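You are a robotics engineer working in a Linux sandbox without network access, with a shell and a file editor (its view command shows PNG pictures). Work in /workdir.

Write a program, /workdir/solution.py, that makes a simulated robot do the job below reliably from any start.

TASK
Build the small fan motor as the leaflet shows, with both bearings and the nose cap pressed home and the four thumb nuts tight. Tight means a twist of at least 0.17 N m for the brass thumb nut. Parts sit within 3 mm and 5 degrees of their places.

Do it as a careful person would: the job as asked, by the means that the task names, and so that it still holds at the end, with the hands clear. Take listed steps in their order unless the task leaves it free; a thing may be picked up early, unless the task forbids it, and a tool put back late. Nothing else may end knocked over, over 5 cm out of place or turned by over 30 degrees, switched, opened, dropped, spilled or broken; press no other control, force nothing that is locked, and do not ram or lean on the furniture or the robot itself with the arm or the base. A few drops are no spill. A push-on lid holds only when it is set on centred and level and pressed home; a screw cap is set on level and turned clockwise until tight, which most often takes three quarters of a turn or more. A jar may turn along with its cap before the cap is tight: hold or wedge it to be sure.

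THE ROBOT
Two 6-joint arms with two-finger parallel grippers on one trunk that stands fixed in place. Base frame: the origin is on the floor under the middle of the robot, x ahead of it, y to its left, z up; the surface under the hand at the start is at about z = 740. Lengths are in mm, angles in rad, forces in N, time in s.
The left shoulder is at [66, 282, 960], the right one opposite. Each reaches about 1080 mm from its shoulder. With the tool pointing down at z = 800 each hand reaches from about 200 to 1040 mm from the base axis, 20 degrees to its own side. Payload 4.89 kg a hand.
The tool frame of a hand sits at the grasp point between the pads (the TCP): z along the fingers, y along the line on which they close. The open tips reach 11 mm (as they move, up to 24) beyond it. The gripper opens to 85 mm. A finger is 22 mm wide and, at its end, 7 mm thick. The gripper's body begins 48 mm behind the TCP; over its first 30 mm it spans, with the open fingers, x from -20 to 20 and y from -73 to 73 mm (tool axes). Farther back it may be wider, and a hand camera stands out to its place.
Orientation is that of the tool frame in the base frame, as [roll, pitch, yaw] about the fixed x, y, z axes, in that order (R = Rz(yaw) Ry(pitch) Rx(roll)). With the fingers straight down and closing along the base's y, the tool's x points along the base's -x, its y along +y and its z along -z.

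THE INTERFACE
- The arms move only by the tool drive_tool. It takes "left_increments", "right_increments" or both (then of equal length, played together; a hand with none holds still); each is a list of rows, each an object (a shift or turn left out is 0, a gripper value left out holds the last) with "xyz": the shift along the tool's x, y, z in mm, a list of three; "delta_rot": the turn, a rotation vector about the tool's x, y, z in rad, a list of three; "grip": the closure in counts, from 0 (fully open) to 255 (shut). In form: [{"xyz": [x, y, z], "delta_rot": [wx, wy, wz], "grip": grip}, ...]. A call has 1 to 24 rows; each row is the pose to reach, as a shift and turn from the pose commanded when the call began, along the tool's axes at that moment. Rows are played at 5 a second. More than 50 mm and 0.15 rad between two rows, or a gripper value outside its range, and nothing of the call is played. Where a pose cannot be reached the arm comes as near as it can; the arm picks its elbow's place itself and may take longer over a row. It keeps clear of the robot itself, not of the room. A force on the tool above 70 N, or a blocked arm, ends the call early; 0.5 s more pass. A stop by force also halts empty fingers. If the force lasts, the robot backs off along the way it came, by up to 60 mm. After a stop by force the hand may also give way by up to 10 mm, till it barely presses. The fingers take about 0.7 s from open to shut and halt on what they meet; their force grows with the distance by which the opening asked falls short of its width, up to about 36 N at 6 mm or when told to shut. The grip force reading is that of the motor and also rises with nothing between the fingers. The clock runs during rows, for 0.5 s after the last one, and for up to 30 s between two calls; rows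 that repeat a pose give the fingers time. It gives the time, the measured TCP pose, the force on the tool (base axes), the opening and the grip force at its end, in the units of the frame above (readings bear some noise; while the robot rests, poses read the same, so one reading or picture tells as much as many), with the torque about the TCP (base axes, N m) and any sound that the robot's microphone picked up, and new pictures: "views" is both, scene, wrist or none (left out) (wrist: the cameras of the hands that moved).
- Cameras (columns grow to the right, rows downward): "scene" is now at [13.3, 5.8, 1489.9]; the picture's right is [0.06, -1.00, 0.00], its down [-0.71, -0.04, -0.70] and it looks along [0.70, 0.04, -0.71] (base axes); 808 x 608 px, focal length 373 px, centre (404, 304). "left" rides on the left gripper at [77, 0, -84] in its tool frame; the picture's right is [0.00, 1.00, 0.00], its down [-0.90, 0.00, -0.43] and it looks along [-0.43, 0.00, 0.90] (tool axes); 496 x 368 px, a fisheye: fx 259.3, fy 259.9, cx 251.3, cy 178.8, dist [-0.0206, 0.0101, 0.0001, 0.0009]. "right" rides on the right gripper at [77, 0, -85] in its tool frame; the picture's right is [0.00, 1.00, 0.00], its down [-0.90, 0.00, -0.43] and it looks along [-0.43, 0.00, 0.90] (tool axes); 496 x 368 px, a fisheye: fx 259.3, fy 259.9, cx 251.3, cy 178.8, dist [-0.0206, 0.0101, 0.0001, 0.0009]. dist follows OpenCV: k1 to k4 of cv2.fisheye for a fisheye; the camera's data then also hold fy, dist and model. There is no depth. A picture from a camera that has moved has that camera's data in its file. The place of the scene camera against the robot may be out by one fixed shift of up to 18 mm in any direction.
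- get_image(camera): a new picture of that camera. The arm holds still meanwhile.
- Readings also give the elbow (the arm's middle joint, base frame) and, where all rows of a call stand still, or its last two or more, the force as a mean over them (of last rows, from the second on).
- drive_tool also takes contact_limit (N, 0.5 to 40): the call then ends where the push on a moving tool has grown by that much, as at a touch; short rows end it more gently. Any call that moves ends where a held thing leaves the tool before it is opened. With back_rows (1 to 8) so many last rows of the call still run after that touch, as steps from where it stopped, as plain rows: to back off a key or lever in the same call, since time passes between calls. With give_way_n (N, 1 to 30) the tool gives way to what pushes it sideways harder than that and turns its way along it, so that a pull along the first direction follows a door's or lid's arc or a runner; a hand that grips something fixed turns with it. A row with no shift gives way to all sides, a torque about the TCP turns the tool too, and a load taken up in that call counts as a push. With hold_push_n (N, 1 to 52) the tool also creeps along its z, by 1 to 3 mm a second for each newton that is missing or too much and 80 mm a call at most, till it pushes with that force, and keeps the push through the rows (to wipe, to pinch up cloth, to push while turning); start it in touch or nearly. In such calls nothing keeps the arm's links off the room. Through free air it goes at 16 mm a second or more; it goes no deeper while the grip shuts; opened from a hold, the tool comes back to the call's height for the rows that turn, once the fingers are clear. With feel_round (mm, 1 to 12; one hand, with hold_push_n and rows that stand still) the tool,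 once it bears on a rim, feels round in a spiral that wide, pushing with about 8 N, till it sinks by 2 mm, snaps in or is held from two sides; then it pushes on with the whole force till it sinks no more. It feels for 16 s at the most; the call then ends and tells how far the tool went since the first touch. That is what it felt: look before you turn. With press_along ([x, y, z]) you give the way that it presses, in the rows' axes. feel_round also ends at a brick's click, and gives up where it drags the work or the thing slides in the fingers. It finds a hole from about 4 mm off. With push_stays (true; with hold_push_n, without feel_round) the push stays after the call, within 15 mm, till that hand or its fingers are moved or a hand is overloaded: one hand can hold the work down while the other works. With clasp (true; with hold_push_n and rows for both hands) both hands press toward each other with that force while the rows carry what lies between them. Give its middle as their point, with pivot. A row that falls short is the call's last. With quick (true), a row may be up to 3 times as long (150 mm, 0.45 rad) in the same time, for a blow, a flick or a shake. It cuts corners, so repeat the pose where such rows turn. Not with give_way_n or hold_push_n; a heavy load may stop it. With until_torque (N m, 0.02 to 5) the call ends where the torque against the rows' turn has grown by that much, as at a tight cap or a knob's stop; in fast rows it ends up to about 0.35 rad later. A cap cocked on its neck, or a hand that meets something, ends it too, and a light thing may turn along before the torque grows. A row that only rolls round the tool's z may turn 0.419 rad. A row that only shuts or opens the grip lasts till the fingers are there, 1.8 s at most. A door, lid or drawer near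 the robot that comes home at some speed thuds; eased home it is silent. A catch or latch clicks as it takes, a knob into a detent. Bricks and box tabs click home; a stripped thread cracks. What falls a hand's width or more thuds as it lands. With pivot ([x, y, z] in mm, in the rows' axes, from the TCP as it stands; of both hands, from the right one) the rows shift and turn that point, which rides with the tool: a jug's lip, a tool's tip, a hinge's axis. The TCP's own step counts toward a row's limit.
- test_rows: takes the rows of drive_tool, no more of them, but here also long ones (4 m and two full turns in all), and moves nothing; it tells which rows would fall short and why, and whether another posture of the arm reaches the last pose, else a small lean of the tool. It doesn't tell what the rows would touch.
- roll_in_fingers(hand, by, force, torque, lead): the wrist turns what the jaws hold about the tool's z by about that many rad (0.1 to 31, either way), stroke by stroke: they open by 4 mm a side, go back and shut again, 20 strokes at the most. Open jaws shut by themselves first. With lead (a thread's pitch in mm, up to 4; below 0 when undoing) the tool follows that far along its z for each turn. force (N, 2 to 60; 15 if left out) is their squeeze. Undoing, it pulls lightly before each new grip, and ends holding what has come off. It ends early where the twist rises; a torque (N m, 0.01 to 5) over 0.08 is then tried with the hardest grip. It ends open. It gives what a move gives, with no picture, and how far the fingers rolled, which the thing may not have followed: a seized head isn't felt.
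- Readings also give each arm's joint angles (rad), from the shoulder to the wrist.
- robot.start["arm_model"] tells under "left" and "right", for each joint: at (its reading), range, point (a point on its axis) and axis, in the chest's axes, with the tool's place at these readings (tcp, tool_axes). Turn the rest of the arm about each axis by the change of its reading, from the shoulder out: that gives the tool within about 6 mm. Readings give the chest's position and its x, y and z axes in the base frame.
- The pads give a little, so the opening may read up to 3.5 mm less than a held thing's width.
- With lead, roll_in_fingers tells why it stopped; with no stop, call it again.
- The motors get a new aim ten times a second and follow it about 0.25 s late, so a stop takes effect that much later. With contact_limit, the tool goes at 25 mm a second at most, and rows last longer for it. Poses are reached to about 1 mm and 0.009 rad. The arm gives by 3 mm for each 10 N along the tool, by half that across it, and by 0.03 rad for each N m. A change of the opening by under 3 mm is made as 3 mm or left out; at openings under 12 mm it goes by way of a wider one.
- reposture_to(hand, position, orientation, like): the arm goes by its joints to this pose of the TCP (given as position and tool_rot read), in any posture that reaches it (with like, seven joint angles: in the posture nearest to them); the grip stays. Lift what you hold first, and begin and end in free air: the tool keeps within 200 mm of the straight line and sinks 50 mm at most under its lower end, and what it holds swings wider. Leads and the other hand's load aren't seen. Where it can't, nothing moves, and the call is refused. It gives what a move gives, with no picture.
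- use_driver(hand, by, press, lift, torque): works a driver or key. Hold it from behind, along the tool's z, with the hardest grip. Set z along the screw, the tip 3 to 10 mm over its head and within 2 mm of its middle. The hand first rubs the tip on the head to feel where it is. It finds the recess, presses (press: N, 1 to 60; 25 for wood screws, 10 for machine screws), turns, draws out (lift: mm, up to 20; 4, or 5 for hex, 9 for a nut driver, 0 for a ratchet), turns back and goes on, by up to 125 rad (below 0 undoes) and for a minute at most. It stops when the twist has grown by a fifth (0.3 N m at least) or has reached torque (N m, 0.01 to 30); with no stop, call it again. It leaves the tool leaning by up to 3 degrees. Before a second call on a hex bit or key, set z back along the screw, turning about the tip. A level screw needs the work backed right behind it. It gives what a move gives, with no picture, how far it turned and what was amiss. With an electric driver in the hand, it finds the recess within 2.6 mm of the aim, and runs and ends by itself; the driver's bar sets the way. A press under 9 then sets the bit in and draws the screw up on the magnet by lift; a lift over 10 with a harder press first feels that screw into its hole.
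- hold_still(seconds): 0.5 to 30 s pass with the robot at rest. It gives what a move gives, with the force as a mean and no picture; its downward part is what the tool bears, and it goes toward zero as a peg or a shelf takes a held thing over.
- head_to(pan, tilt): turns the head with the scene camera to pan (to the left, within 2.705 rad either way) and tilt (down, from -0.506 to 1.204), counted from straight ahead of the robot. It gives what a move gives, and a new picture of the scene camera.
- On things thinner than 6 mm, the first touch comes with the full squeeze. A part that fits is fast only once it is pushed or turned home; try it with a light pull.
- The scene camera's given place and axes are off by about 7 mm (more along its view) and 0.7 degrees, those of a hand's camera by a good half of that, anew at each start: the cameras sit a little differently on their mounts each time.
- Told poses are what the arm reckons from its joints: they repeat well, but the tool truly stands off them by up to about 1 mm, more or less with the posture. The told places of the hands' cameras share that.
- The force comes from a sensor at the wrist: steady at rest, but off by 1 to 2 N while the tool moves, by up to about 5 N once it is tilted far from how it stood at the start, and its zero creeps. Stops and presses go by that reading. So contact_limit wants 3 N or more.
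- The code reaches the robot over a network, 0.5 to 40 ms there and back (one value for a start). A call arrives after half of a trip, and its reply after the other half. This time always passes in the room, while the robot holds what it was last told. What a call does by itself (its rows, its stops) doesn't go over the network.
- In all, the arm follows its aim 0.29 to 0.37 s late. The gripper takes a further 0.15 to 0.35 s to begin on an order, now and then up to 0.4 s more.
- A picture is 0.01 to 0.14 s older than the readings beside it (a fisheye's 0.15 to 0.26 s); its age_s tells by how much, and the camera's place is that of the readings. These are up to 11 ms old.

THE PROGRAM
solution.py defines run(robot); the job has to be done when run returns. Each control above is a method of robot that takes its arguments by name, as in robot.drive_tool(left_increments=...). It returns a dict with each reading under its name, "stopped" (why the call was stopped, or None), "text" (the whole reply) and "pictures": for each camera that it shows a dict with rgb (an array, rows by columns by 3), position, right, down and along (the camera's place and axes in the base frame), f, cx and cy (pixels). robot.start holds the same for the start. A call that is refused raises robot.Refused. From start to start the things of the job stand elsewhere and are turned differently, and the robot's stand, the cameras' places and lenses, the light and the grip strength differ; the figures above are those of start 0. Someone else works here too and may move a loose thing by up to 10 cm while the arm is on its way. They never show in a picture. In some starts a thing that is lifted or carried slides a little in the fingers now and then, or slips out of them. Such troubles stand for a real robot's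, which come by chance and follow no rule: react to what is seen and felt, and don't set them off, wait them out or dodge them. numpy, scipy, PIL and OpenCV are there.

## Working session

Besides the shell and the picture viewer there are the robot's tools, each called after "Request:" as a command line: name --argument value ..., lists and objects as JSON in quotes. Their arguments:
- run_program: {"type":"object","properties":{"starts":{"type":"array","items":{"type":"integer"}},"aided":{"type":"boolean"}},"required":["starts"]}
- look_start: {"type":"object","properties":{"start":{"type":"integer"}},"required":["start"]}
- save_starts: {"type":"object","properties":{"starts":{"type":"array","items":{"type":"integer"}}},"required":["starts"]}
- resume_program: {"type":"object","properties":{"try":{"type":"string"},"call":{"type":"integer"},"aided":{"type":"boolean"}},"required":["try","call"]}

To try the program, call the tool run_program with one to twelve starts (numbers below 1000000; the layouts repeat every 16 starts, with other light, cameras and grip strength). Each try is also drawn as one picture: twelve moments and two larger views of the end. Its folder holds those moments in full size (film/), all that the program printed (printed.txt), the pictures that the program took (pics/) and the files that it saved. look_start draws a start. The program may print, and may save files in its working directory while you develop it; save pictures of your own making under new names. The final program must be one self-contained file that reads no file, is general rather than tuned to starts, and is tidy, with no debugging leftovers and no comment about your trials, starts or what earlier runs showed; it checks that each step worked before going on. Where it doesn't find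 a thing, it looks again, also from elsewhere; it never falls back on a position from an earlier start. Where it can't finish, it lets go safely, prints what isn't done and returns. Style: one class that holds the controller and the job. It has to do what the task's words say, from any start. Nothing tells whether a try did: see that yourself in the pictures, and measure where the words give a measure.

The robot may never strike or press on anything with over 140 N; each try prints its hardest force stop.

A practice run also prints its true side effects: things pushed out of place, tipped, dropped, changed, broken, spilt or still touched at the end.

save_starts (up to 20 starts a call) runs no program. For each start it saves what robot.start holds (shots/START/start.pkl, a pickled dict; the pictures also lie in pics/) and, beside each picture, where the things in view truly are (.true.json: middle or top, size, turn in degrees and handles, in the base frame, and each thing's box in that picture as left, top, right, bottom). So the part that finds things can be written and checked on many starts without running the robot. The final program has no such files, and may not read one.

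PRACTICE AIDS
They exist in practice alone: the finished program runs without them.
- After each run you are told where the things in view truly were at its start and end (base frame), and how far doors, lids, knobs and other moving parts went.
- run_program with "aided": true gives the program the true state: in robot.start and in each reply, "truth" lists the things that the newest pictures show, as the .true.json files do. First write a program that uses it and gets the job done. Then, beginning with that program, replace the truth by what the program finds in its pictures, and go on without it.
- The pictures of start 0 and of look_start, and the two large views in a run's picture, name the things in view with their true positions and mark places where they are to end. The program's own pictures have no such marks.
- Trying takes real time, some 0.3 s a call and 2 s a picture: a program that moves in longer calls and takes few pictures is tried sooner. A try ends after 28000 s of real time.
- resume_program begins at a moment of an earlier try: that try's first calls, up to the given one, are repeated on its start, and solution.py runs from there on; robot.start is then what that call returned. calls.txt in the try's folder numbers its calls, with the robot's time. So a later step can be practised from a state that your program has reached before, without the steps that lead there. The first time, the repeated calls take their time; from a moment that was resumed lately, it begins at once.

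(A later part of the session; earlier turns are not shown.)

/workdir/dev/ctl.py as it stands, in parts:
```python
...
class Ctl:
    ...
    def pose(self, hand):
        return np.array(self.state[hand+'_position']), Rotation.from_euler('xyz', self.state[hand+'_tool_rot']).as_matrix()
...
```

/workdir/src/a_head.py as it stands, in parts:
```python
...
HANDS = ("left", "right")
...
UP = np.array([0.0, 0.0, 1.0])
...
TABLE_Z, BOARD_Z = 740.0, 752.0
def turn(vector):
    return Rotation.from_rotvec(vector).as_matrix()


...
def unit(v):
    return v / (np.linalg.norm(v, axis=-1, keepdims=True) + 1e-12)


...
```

View /workdir/m0.png

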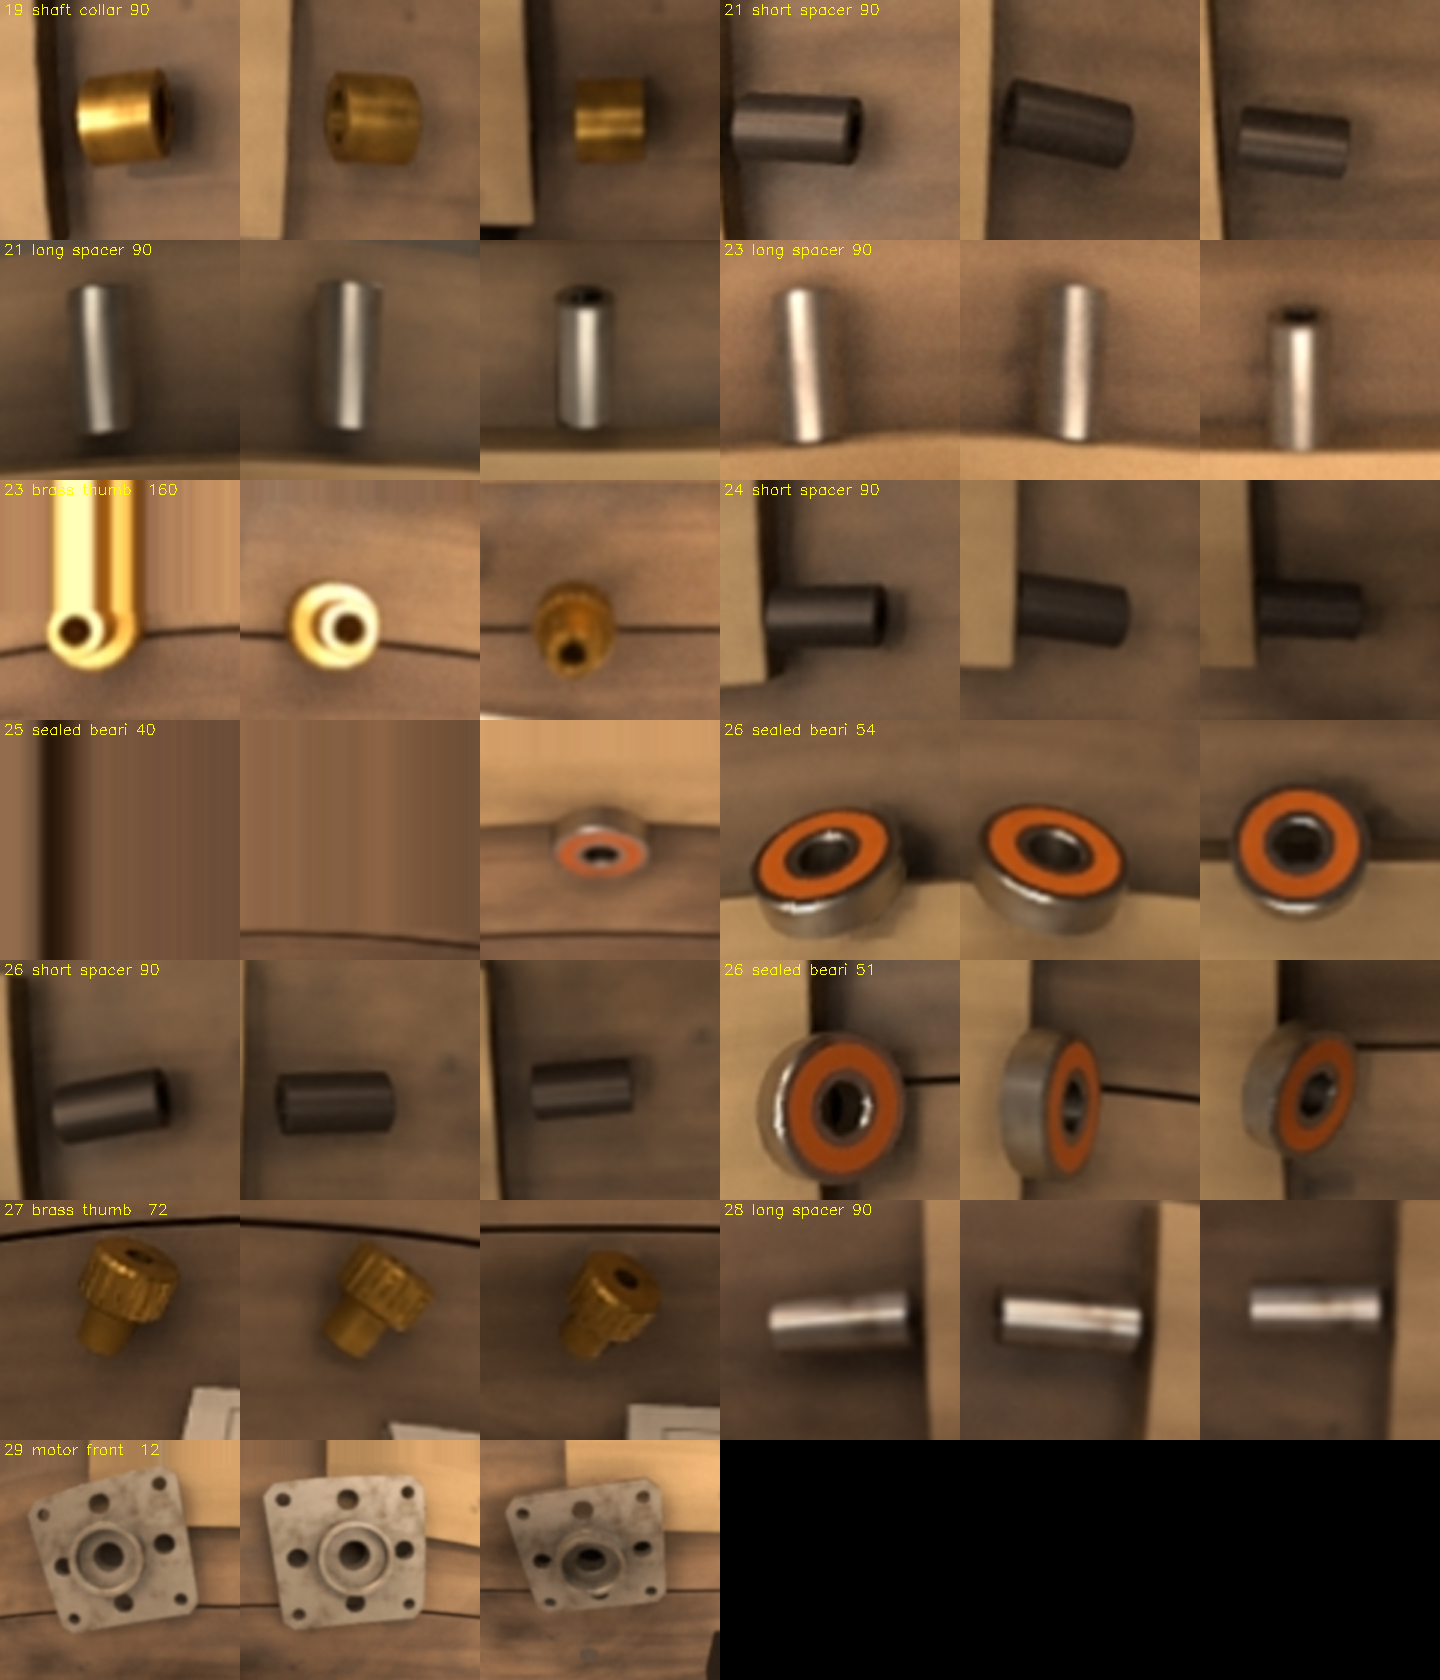

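```bash
cd /workdir; cat > src/b_cam.py <<'E'


def make_view(picture, mount=np.zeros(6)):
    """A hand camera's picture with its pose; mount is the camera's error (mm, then 5 mrad units)."""
    left, _, right = np.linalg.svd(np.column_stack([picture[k] for k in ("right", "down", "along")]))
    view = SimpleNamespace(
        told_origin=np.array(picture["position"], float), told_axes=left @ right, dist=picture["dist"],
        focal=np.array([picture["f"], picture["fy"]]), centre=np.array([picture["cx"], picture["cy"]]),
        rgb=cv2.GaussianBlur(picture["rgb"].astype(np.float32), (0, 0), 0.6))
    view.free = np.zeros(view.rgb.shape[:2], np.float32)
    view.free[4:-4, 4:-4] = 1
    remount(view, mount)
    return view


def remount(view, mount):
    view.origin = view.told_origin + view.told_axes @ mount[:3]
    view.axes = view.told_axes @ turn(mount[3:] / 200)


def project(view, points):
    q = (points - view.origin) @ view.axes
    radius = np.hypot(q[..., 0], q[..., 1]) + 1e-9
    angle = np.arctan2(radius, q[..., 2])
    bent = angle * np.polyval([*view.dist[::-1], 1.0], angle * angle)
    return q[..., :2] * (bent / radius)[..., None] * view.focal + view.centre


def sample(image, pixels):
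    """Bilinear look-up at pixels of any shape (..., 2); zero outside the picture."""
    flat = pixels.reshape(-1, 2).astype(np.float32)
    grid = np.pad(flat, ((0, -len(flat) % 512), (0, 0))).reshape(-1, 512, 2)
    values = cv2.remap(image, grid, None, cv2.INTER_LINEAR).reshape(-1, *image.shape[2:])
    return values[:len(flat)].reshape(pixels.shape[:-1] + image.shape[2:])


def image_normals(view, points, tangents):
    """Pixels of outline points, their normals in the picture and the pixels that each stands for."""
    pixels = project(view, points)
    along = (project(view, points + 0.05 * tangents) - pixels) / 0.05
    return pixels, unit(along[..., ::-1] * [1, -1]), np.linalg.norm(along, axis=-1)


def find_edges(view, pixels, normals, reach, tint=None):
    """The nearest strong edge along each normal, as an offset in pixels and a weight."""
    steps = np.arange(-reach - 1, reach + 1.01, 0.5)
    places = pixels[:, None] + steps[:, None] * normals[:, None]
    colours = sample(view.rgb, places)
    slope = (colours[:, 2:] - colours[:, :-2]) / (colours.mean(axis=(1, 2)) + 25)[:, None, None]
    if tint is None:
        slope = np.hypot(slope.mean(axis=2), 2 * slope.std(axis=2))
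    else:
        slope = np.maximum((slope * tint[:, None]).sum(axis=2), 0)
    steps, rows = steps[1:-1], np.arange(len(pixels))
    peak = (slope[:, 1:-1] >= slope[:, 2:]) & (slope[:, 1:-1] >= slope[:, :-2])
    merit = peak * slope[:, 1:-1] * np.exp(-0.7 * (steps[1:-1] / reach) ** 2)
    best = merit.argmax(axis=1) + 1
    before, top, after = (slope[rows, best + k] for k in (-1, 0, 1))
    offset = steps[best] + 0.25 * np.clip((after - before) / (2 * top - before - after + 1e-6), -1, 1)
    weight = np.clip(top / 0.08, 0, 1) * (merit.max(axis=1) > 0) * sample(view.free, places).min(axis=1)
    return offset, weight


def fit_edges(views, outline, start, slack, reaches):
    """Moves the parameters until outline(parameters, view) lies on the pictures' edges.

    The outline gives points, tangents, weights and, if known, the tint that grows across each edge.
    slack is how far each parameter may be from start. Returns them and the share of edges found.
    """
    values, start, slack = np.array(start, float), np.array(start, float), np.array(slack, float)
    for reach in reaches:
        rows, misses, weights, wanted = [], [], [], 0.0
        for view in views:
            points, tangents, seen, tint = outline(values, view)
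            pixels, normals, _ = image_normals(view, points, tangents)
            offset, weight = find_edges(view, pixels, normals, reach, tint)
            wanted += (seen * sample(view.free, pixels)).sum()
            moved = [project(view, outline(values + step, view)[0]) for step in np.diag(slack * 1e-3)]
            rows.append(((np.array(moved) - pixels) * normals).sum(axis=2).T * 1e3)
            misses.append(offset)
            weights.append(weight * seen)
        rows, misses, weights = np.vstack(rows), np.concatenate(misses), np.concatenate(weights)
        step = np.zeros(len(values))
        for scale in (reach, reach / 2, reach / 4, reach / 4, reach / 4):
            trust = weights / (1 + ((misses - rows @ step) / scale) ** 2)
            step = np.linalg.solve(rows.T @ (rows * trust[:, None]) + np.eye(len(step)),
                                   rows.T @ (misses * trust) - (values - start) / slack)
        values = values + step * slack
    return values, (weights * (np.abs(misses - rows @ step) < 0.7)).sum() / max(wanted, 1.0)


def circle(centre, radius, count):
    """Points and tangents of a level circle, anticlockwise."""
    angle = (np.arange(count) + 0.5) * 2 * np.pi / count
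    out = np.c_[np.cos(angle), np.sin(angle), 0 * angle]
    return centre + radius * out, np.cross(UP, out) * radius * 2 * np.pi / count
E
cat > dev/cal.py <<'E'
import pickle,glob,time
exec(open('src/a_head.py').read()); exec(open('src/b_cam.py').read())
np.set_printoptions(suppress=True,linewidth=200,precision=2)
def base_outline(pose,view,g):
    half,zt,ro,ri,zr=g
    c=np.array([pose[0],pose[1],0]); P=[];T=[];S=[]
    for k in range(4):
        out,along,_=turn(UP*(pose[2]+k*np.pi/2)).T
        z=BOARD_Z if (view.told_origin-b3)@out>60 else zt
        P.append(c+out*half+np.linspace(-54,54,28)[:,None]*along+UP*z); T.append(np.tile(along*4,(28,1))); S+=[1]*28
    for r,s in ((ro,-1),(ri,1)):
        p,t=circle(c+UP*(zt+zr),r,32); P.append(p);T.append(t);S+=[s]*32
    S=np.array(S)
    return np.vstack(P),np.vstack(T),np.ones(len(S)),-S[:,None]*np.array([1.,-1,0])
out={}
for f in sorted(glob.glob('runs/005_*/data.pkl')):
    d=pickle.load(open(f,'rb')); b3=d['b']
    for h in HANDS:
        vs=[make_view(l['pics'][h]) for l in d['log'] if h in l['pics'] and l['tag'] in('cal','survey')]
        vs=[v for v in vs if np.hypot(*(v.origin-b3)[:2])<240]
        def ol(x,v):
            remount(v,x[3:9]); return base_outline(x[:3],v,x[9:])
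        def ol0(x,v):
            p,t,w,s=ol(x,v); w[112:]=0; return p,t,w,s
        t=time.time()
        g=[60,762,19,15.1,13]
        x,q=fit_edges(vs,ol0,[*b3[:2],0]+[0]*6+g,[30,30,.2]+[3]*3+[1.2]*3+[.01]*5,(24,16,8,4))
        b3=np.r_[x[:2],760]; x0=x.copy(); x0[3:9]=0
        x,q=fit_edges(vs,ol,x,[30,30,.2]+[3]*3+[1.2]*3+[1,3,1,1,2],(3,2,2))
        print(f[14:16],h[0],len(vs),x,round(q,2),round(time.time()-t,1))
E
python3 dev/cal.py
```

```text
16 l 9 [810.04  30.32   0.    -3.38  -2.09   1.22   0.48   0.07  -0.76  59.72 757.69  19.15  15.06  13.22] 0.86 0.3
16 r 9 [810.88  28.77  -0.    -1.29  -1.5    7.15   0.46   1.9   -1.35  59.56 758.73  19.16  15.04  12.79] 0.88 0.3
19 l 9 [660.53  29.73  -0.    -2.38  -0.85   4.58   0.17   0.32   0.36  59.46 759.9   19.11  15.08  12.55] 0.86 0.3
19 r 9 [660.47  28.85  -0.     2.25   1.38   4.58   0.06  -0.38   0.76  59.55 757.91  19.17  15.08  12.55] 0.86 0.3
21 l 9 [ 709.9  -120.75    0.      3.81   -6.25   12.48   -0.4     1.8     0.02   59.58  757.85   19.17   15.01   12.37] 0.89 0.3
21 r 9 [ 708.71 -121.1     0.      0.33   -2.89    3.72   -1.34    1.64    0.16   59.35  759.5    19.26   14.9    12.28] 0.87 0.3
23 l 9 [710.1  -69.63   0.    -3.66  -1.52   9.94   0.2   -0.21  -1.43  59.53 757.32  19.21  14.97  12.7 ] 0.84 0.3
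23 r 9 [711.36 -70.8   -0.     3.55  -2.65  12.25   1.28   0.26   0.31  59.57 757.53  19.23  14.99  12.75] 0.87 0.3
24 l 9 [659.65 -20.5    0.     2.12  -3.36   2.88   0.71   0.84   1.22  59.62 756.85  19.23  15.05  12.7 ] 0.87 0.3
24 r 9 [658.86 -20.07  -0.     0.62  -5.46  -1.26  -3.72  -0.6   -1.02  59.59 758.31  19.14  14.98  12.56] 0.89 0.3
25 l 9 [809.76 -19.42   0.01  -0.08  -4.97  10.5    1.37   0.45  -1.01  59.46 757.2   19.2   14.96  12.93] 0.85 0.3
25 r 9 [809.99 -19.29  -0.    -2.22  -1.85  -0.23  -0.4   -1.1    0.32  59.68 760.25  19.19  15.04  12.27] 0.86 0.3
26 l 9 [ 709.59 -119.54    0.      3.57   -4.94   -3.27   -0.06    0.61   -0.28   59.56  757.43   19.17   15.     12.86] 0.88 0.3
26 r 9 [ 709.31 -120.23   -0.      0.38    0.85    3.77    0.06   -0.15    1.53   59.43  758.1    19.24   14.95   12.36] 0.88 0.3
27 l 9 [609.82  29.6    0.     0.81   1.93   3.34   1.02   0.31  -1.06  59.78 756.97  19.17  15.13  13.09] 0.89 0.3
27 r 9 [610.31  30.23  -0.    -1.36  -0.17  10.52  -0.66   1.14  -0.73  59.63 757.98  19.1   15.16  12.64] 0.88 0.3
28 l 9 [809.56  30.09   0.    -1.81  -1.33   2.08  -0.96  -0.7    1.38  59.45 758.88  19.24  14.95  12.2 ] 0.85 0.3
28 r 9 [811.3   29.61  -0.     0.53   3.09  -3.59   0.26   0.62   0.97  60.01 757.07  19.48  14.94  12.51] 0.83 0.3
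29 l 9 [659.12 -20.88   0.     2.19   2.85   8.69   0.33  -0.49  -0.9   59.5  757.59  19.07  15.07  12.75] 0.88 0.3
29 r 9 [661.76 -19.91  -0.     4.78  -0.07   9.5    0.03  -0.8    0.01  59.59 757.53  19.27  14.97  12.7 ] 0.84 0.3
30 l 9 [809.84  30.53   0.     1.63   2.73  10.82  -2.7    0.18  -1.67  59.7  758.44  19.2   15.18  12.7 ] 0.81 0.3
30 r 9 [810.15  31.18   0.    -0.99   0.83   5.91  -0.78   1.37  -0.6   59.89 759.53  19.23  15.18  12.88] 0.85 0.3
31 l 9 [ 716.9  -120.12   -0.     -2.09   -2.3     4.38    0.75    0.35    0.25   59.42  760.15   18.33   15.9    11.55] 0.23 0.3
31 r 9 [ 716.77 -120.38    0.      0.82   -0.36    7.31   -1.05    2.29   -0.63   59.17  760.81   18.     15.84   11.45] 0.24 0.3
```

```bash
cd /workdir; cat > dev/cal.py <<'E'
import pickle,glob,time
exec(open('src/a_head.py').read()); exec(open('src/b_cam.py').read())
np.set_printoptions(suppress=True,linewidth=200,precision=2)
def base_outline(pose,view,g):
    half,zb,ro,ri,zr,pitch,zs=g; zt=762
    c=np.array([pose[0],pose[1],0]); P=[];T=[];S=[]
    for k in range(4):
        out,along,_=turn(UP*(pose[2]+k*np.pi/2)).T
        z=zb if (view.told_origin-b3)@out>60 else zt
        P.append(c+out*half+np.linspace(-54,54,28)[:,None]*along+UP*z); T.append(np.tile(along*4,(28,1))); S+=[1]*28
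    for r,s in ((ro,-1),(ri,1)):
        p,t=circle(c+UP*(zt+zr),r,32); P.append(p);T.append(t);S+=[s]*32
    S=np.array(S)
    return np.vstack(P),np.vstack(T),np.ones(len(S)),-S[:,None]*np.array([1.,-1,0])
out={}; A=[]
for f in sorted(glob.glob('runs/005_*/data.pkl')):
    d=pickle.load(open(f,'rb')); b3=d['b']
    if '31' in f: b3=np.array([760,-120,760.])
    for h in HANDS:
        vs=[make_view(l['pics'][h]) for l in d['log'] if h in l['pics'] and l['tag'] in('cal','survey')]
        vs=[v for v in vs if np.hypot(*(v.origin-b3)[:2])<240]
        def ol(x,v):
            remount(v,x[3:9]); return base_outline(x[:3],v,x[9:])
        def ol0(x,v):
            p,t,w,s=ol(x,v); w[112:]=0; return p,t,w,s
        t=time.time()
        g=[59.6,755,19.15,15.05,12.8,31,90]
        x,q=fit_edges(vs,ol0,[*b3[:2],0]+[0]*6+g,[30,30,.2]+[3]*3+[1.2]*3+[.01]*7,(24,16,8,4))
        b3=np.r_[x[:2],760]; x0=x.copy(); x0[3:9]=0
        x,q=fit_edges(vs,ol,x,[30,30,.2]+[3]*3+[1.2]*3+[1,3,.1,.1,2,1,1],(3,2,2))
        out[f[14:16],h]=x[:9]
        # bearings: free position, orange ring radii
        L=[l for l in d['log'] if l['tag']=='close' and h in l['pics']]; B=[]
        for i in range(0,len(L),3):
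            t=L[i]['thing']
            if 'bearing' in t['name'] and t['tilt']==0:
                cv=[make_view(l['pics'][h],x[3:9]) for l in L[i:i+3]]
                def bo(y,v):
                    p,tt=circle(y[:3],y[3],40); p2,t2=circle(y[:3],y[4],30)
                    return np.vstack([p,p2]),np.vstack([tt,t2]),np.ones(70),np.r_[np.ones(40),-np.ones(30)][:,None]*np.array([1.,0,-1])
                z=t['foot_top_z'][1]
                y,qq=fit_edges(cv,bo,[*t['centre'][:2],z,12.7,7.5],[5,5,5,2,2],(5,3,2,2)); B.append(np.r_[y[:3]-[*t['centre'][:2],z],y[3:],qq])
        print(f[14:16],h[0],x[[0,1,5,9,10,13]],round(q,2),*B); A.append(x)
print(np.mean(A,0),np.std(A,0))
pickle.dump(out,open('dev/mounts.pkl','wb'))
E
python3 dev/cal.py
```

```text
16 l [810.04  30.27  -2.85  59.79 758.59  13.37] 0.88 [ 0.57  0.75  0.68 12.43  7.73  0.98]
16 r [810.91  28.78   4.26  59.56 756.54  12.78] 0.89
19 l [660.57  29.74   2.24  59.6  756.53  12.9 ] 0.88 [ 0.56  0.4  -0.09 12.38  7.77  1.  ]
19 r [660.45  28.9    0.82  59.59 757.    12.48] 0.86
21 l [ 709.94 -120.83    8.72   59.59  756.68   12.3 ] 0.88 [ 0.83 -0.3  -0.44 12.39  7.8   0.79] [ 0.55 -0.33 -0.01 12.34  7.82  1.  ]
21 r [ 708.74 -121.07    1.47   59.36  755.2    12.24] 0.87
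23 l [710.11 -69.67   5.49  59.62 758.52  12.75] 0.86 [ 0.18  0.32  0.42 12.25  7.78  1.  ]
23 r [711.42 -70.76   8.22  59.59 757.53  12.61] 0.86
24 l [659.69 -20.48  -1.89  59.69 758.64  12.65] 0.88 [ 0.77 -0.49  0.61 12.35  7.72  0.94]
24 r [658.9  -20.09  -4.68  59.64 757.02  12.39] 0.89
25 l [809.77 -19.53   5.67  59.61 759.03  13.08] 0.86 [ 0.07  0.36  0.23 12.41  7.73  0.98]
25 r [810.   -19.25  -1.7   59.66 754.94  12.37] 0.88
26 l [ 709.59 -119.65   -7.51   59.62  758.08   12.79] 0.88
26 r [ 709.39 -120.19    0.21   59.46  756.75   12.26] 0.88
27 l [609.88  29.63  -1.05  59.77 758.11  12.94] 0.89 [ 0.33  0.15  0.73 12.39  7.74  1.  ] [ 0.22 -0.13  0.17 12.32  7.84  1.  ]
27 r [610.32  30.21   7.03  59.62 757.13  12.66] 0.87
28 l [809.61  30.09  -1.19  59.6  757.6   12.56] 0.87 [ 0.04  0.05  0.07 12.34  7.78  0.99] [-0.15  0.03  0.86 12.3   7.59  0.95]
28 r [811.1   29.6   -6.25  59.56 757.45  12.33] 0.84
29 l [659.17 -20.89   4.81  59.49 757.77  12.72] 0.87 [-0.15 -1.02 -0.62 12.41  7.75  1.  ] [-0.24 -0.9  -0.79 12.31  7.76  1.  ]
29 r [661.77 -19.9    5.3   59.65 758.6   12.78] 0.85
30 l [809.79  30.5    7.59  59.74 758.11  12.99] 0.85 [-0.45  0.65  0.22 12.35  7.79  0.99] [-0.05  1.08  0.16 12.41  7.68  0.98]
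30 r [810.11  31.21   4.17  59.75 756.35  12.81] 0.86
31 l [ 760.12 -120.12    1.64   59.74  758.25   12.8 ] 0.86 [ 0.21  0.07  1.07 12.41  7.72  0.99] [ 0.6  -0.05  0.11 12.39  7.55  1.  ]
31 r [ 759.92 -120.28    4.92   59.52  756.84   12.47] 0.86
[726.72 -28.49   0.     0.33   0.43   1.89  -0.16   0.4   -0.13  59.62 757.39  19.18  15.03  12.67  31.    90.  ] [68.76 60.77  0.    2.37  2.56  4.49  1.19  0.87  0.91  0.1   1.04  0.04  0.04  0.28  0.    0.  ]
```

```bash
cd /workdir
cat > dev/meas.py <<'E'
import pickle,glob,time,json
exec(open('src/a_head.py').read()); exec(open('src/b_cam.py').read())
M=pickle.load(open('dev/mounts.pkl','rb'))
def side(v,c,z0,hw,H,res):
    d=unit(np.r_[(v.origin-c)[:2],0]); e=np.cross(UP,d)
    a=np.arange(-hw,hw,res); z=np.arange(H,-6,-res)
    P=np.r_[c[:2],z0]+a[None,:,None]*e+z[:,None,None]*UP
    im=np.clip(sample(v.rgb,project(v,P))*1.25,0,255).astype(np.uint8)[...,::-1].copy()
    st=5 if H<50 else 10
    for zz in range(0,H,st):
        y=int((H-zz)/res); im[y,::4]=(0,255,255); cv2.putText(im,str(zz),(0,y-2),0,0.4,(0,255,255),1)
    for x in range(-int(hw//5)*5,int(hw),5): im[::(4 if x%10==0 else 12),int((x+hw)/res)]=(255,255,0)
    return im
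def best(name,n,lo=0):
    C=[]
    for f in sorted(glob.glob('runs/005_*/data.pkl')):
        d=pickle.load(open(f,'rb'))
        for t in d['things']:
            if name in t['name'] and t['tilt']==0:
                c=np.array(t['centre'])
                for l in d['log'][2:]:
                    for h,p in l['pics'].items():
                        o=p['position']-c; el=np.arctan2(o[2],np.hypot(*o[:2])); 
                        if el<0.62:
                            v=SimpleNamespace(origin=p['position'],axes=np.column_stack([p[k] for k in('right','down','along')]),dist=p['dist'],focal=259,centre=np.array([251,179]))
                            u=project(v,c)
                            if 40<u[0]<456 and 30<u[1]<190: C.append((np.linalg.norm(o)*(1+el),c,t['foot_top_z'][0],p,M[f[14:16],h][3:]))
        C=sorted(C,key=lambda x:x[0])[:n]
    return [(make_view(p,m),c,z) for _,c,z,p,m in C]
r1=[side(v,c,z,18,34,0.1) for nm in('nut','collar') for v,c,z in best(nm,2)]
r2=[side(v,c,z,36,134,0.2) for nm in('rotor',) for v,c,z in best(nm,4)]
r3=[side(v,c,z,60,44,1/6) for nm in('stator','plate','fan') for v,c,z in best(nm,2)]
cv2.imwrite('m0.png',np.vstack([np.hstack(r1),np.hstack(r2)]))
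cv2.imwrite('m1.png',np.vstack([np.hstack(r3[i:i+2]) for i in(0,2,4)]))
E
python3 dev/meas.py
```

```text
Traceback (most recent call last):
  File "/workdir/dev/meas.py", line 33, in <module>
    cv2.imwrite('m0.png',np.vstack([np.hstack(r1),np.hstack(r2)]))
                                    ~~~~~~~~~^^^^
ValueError: need at least one array to concatenate
```

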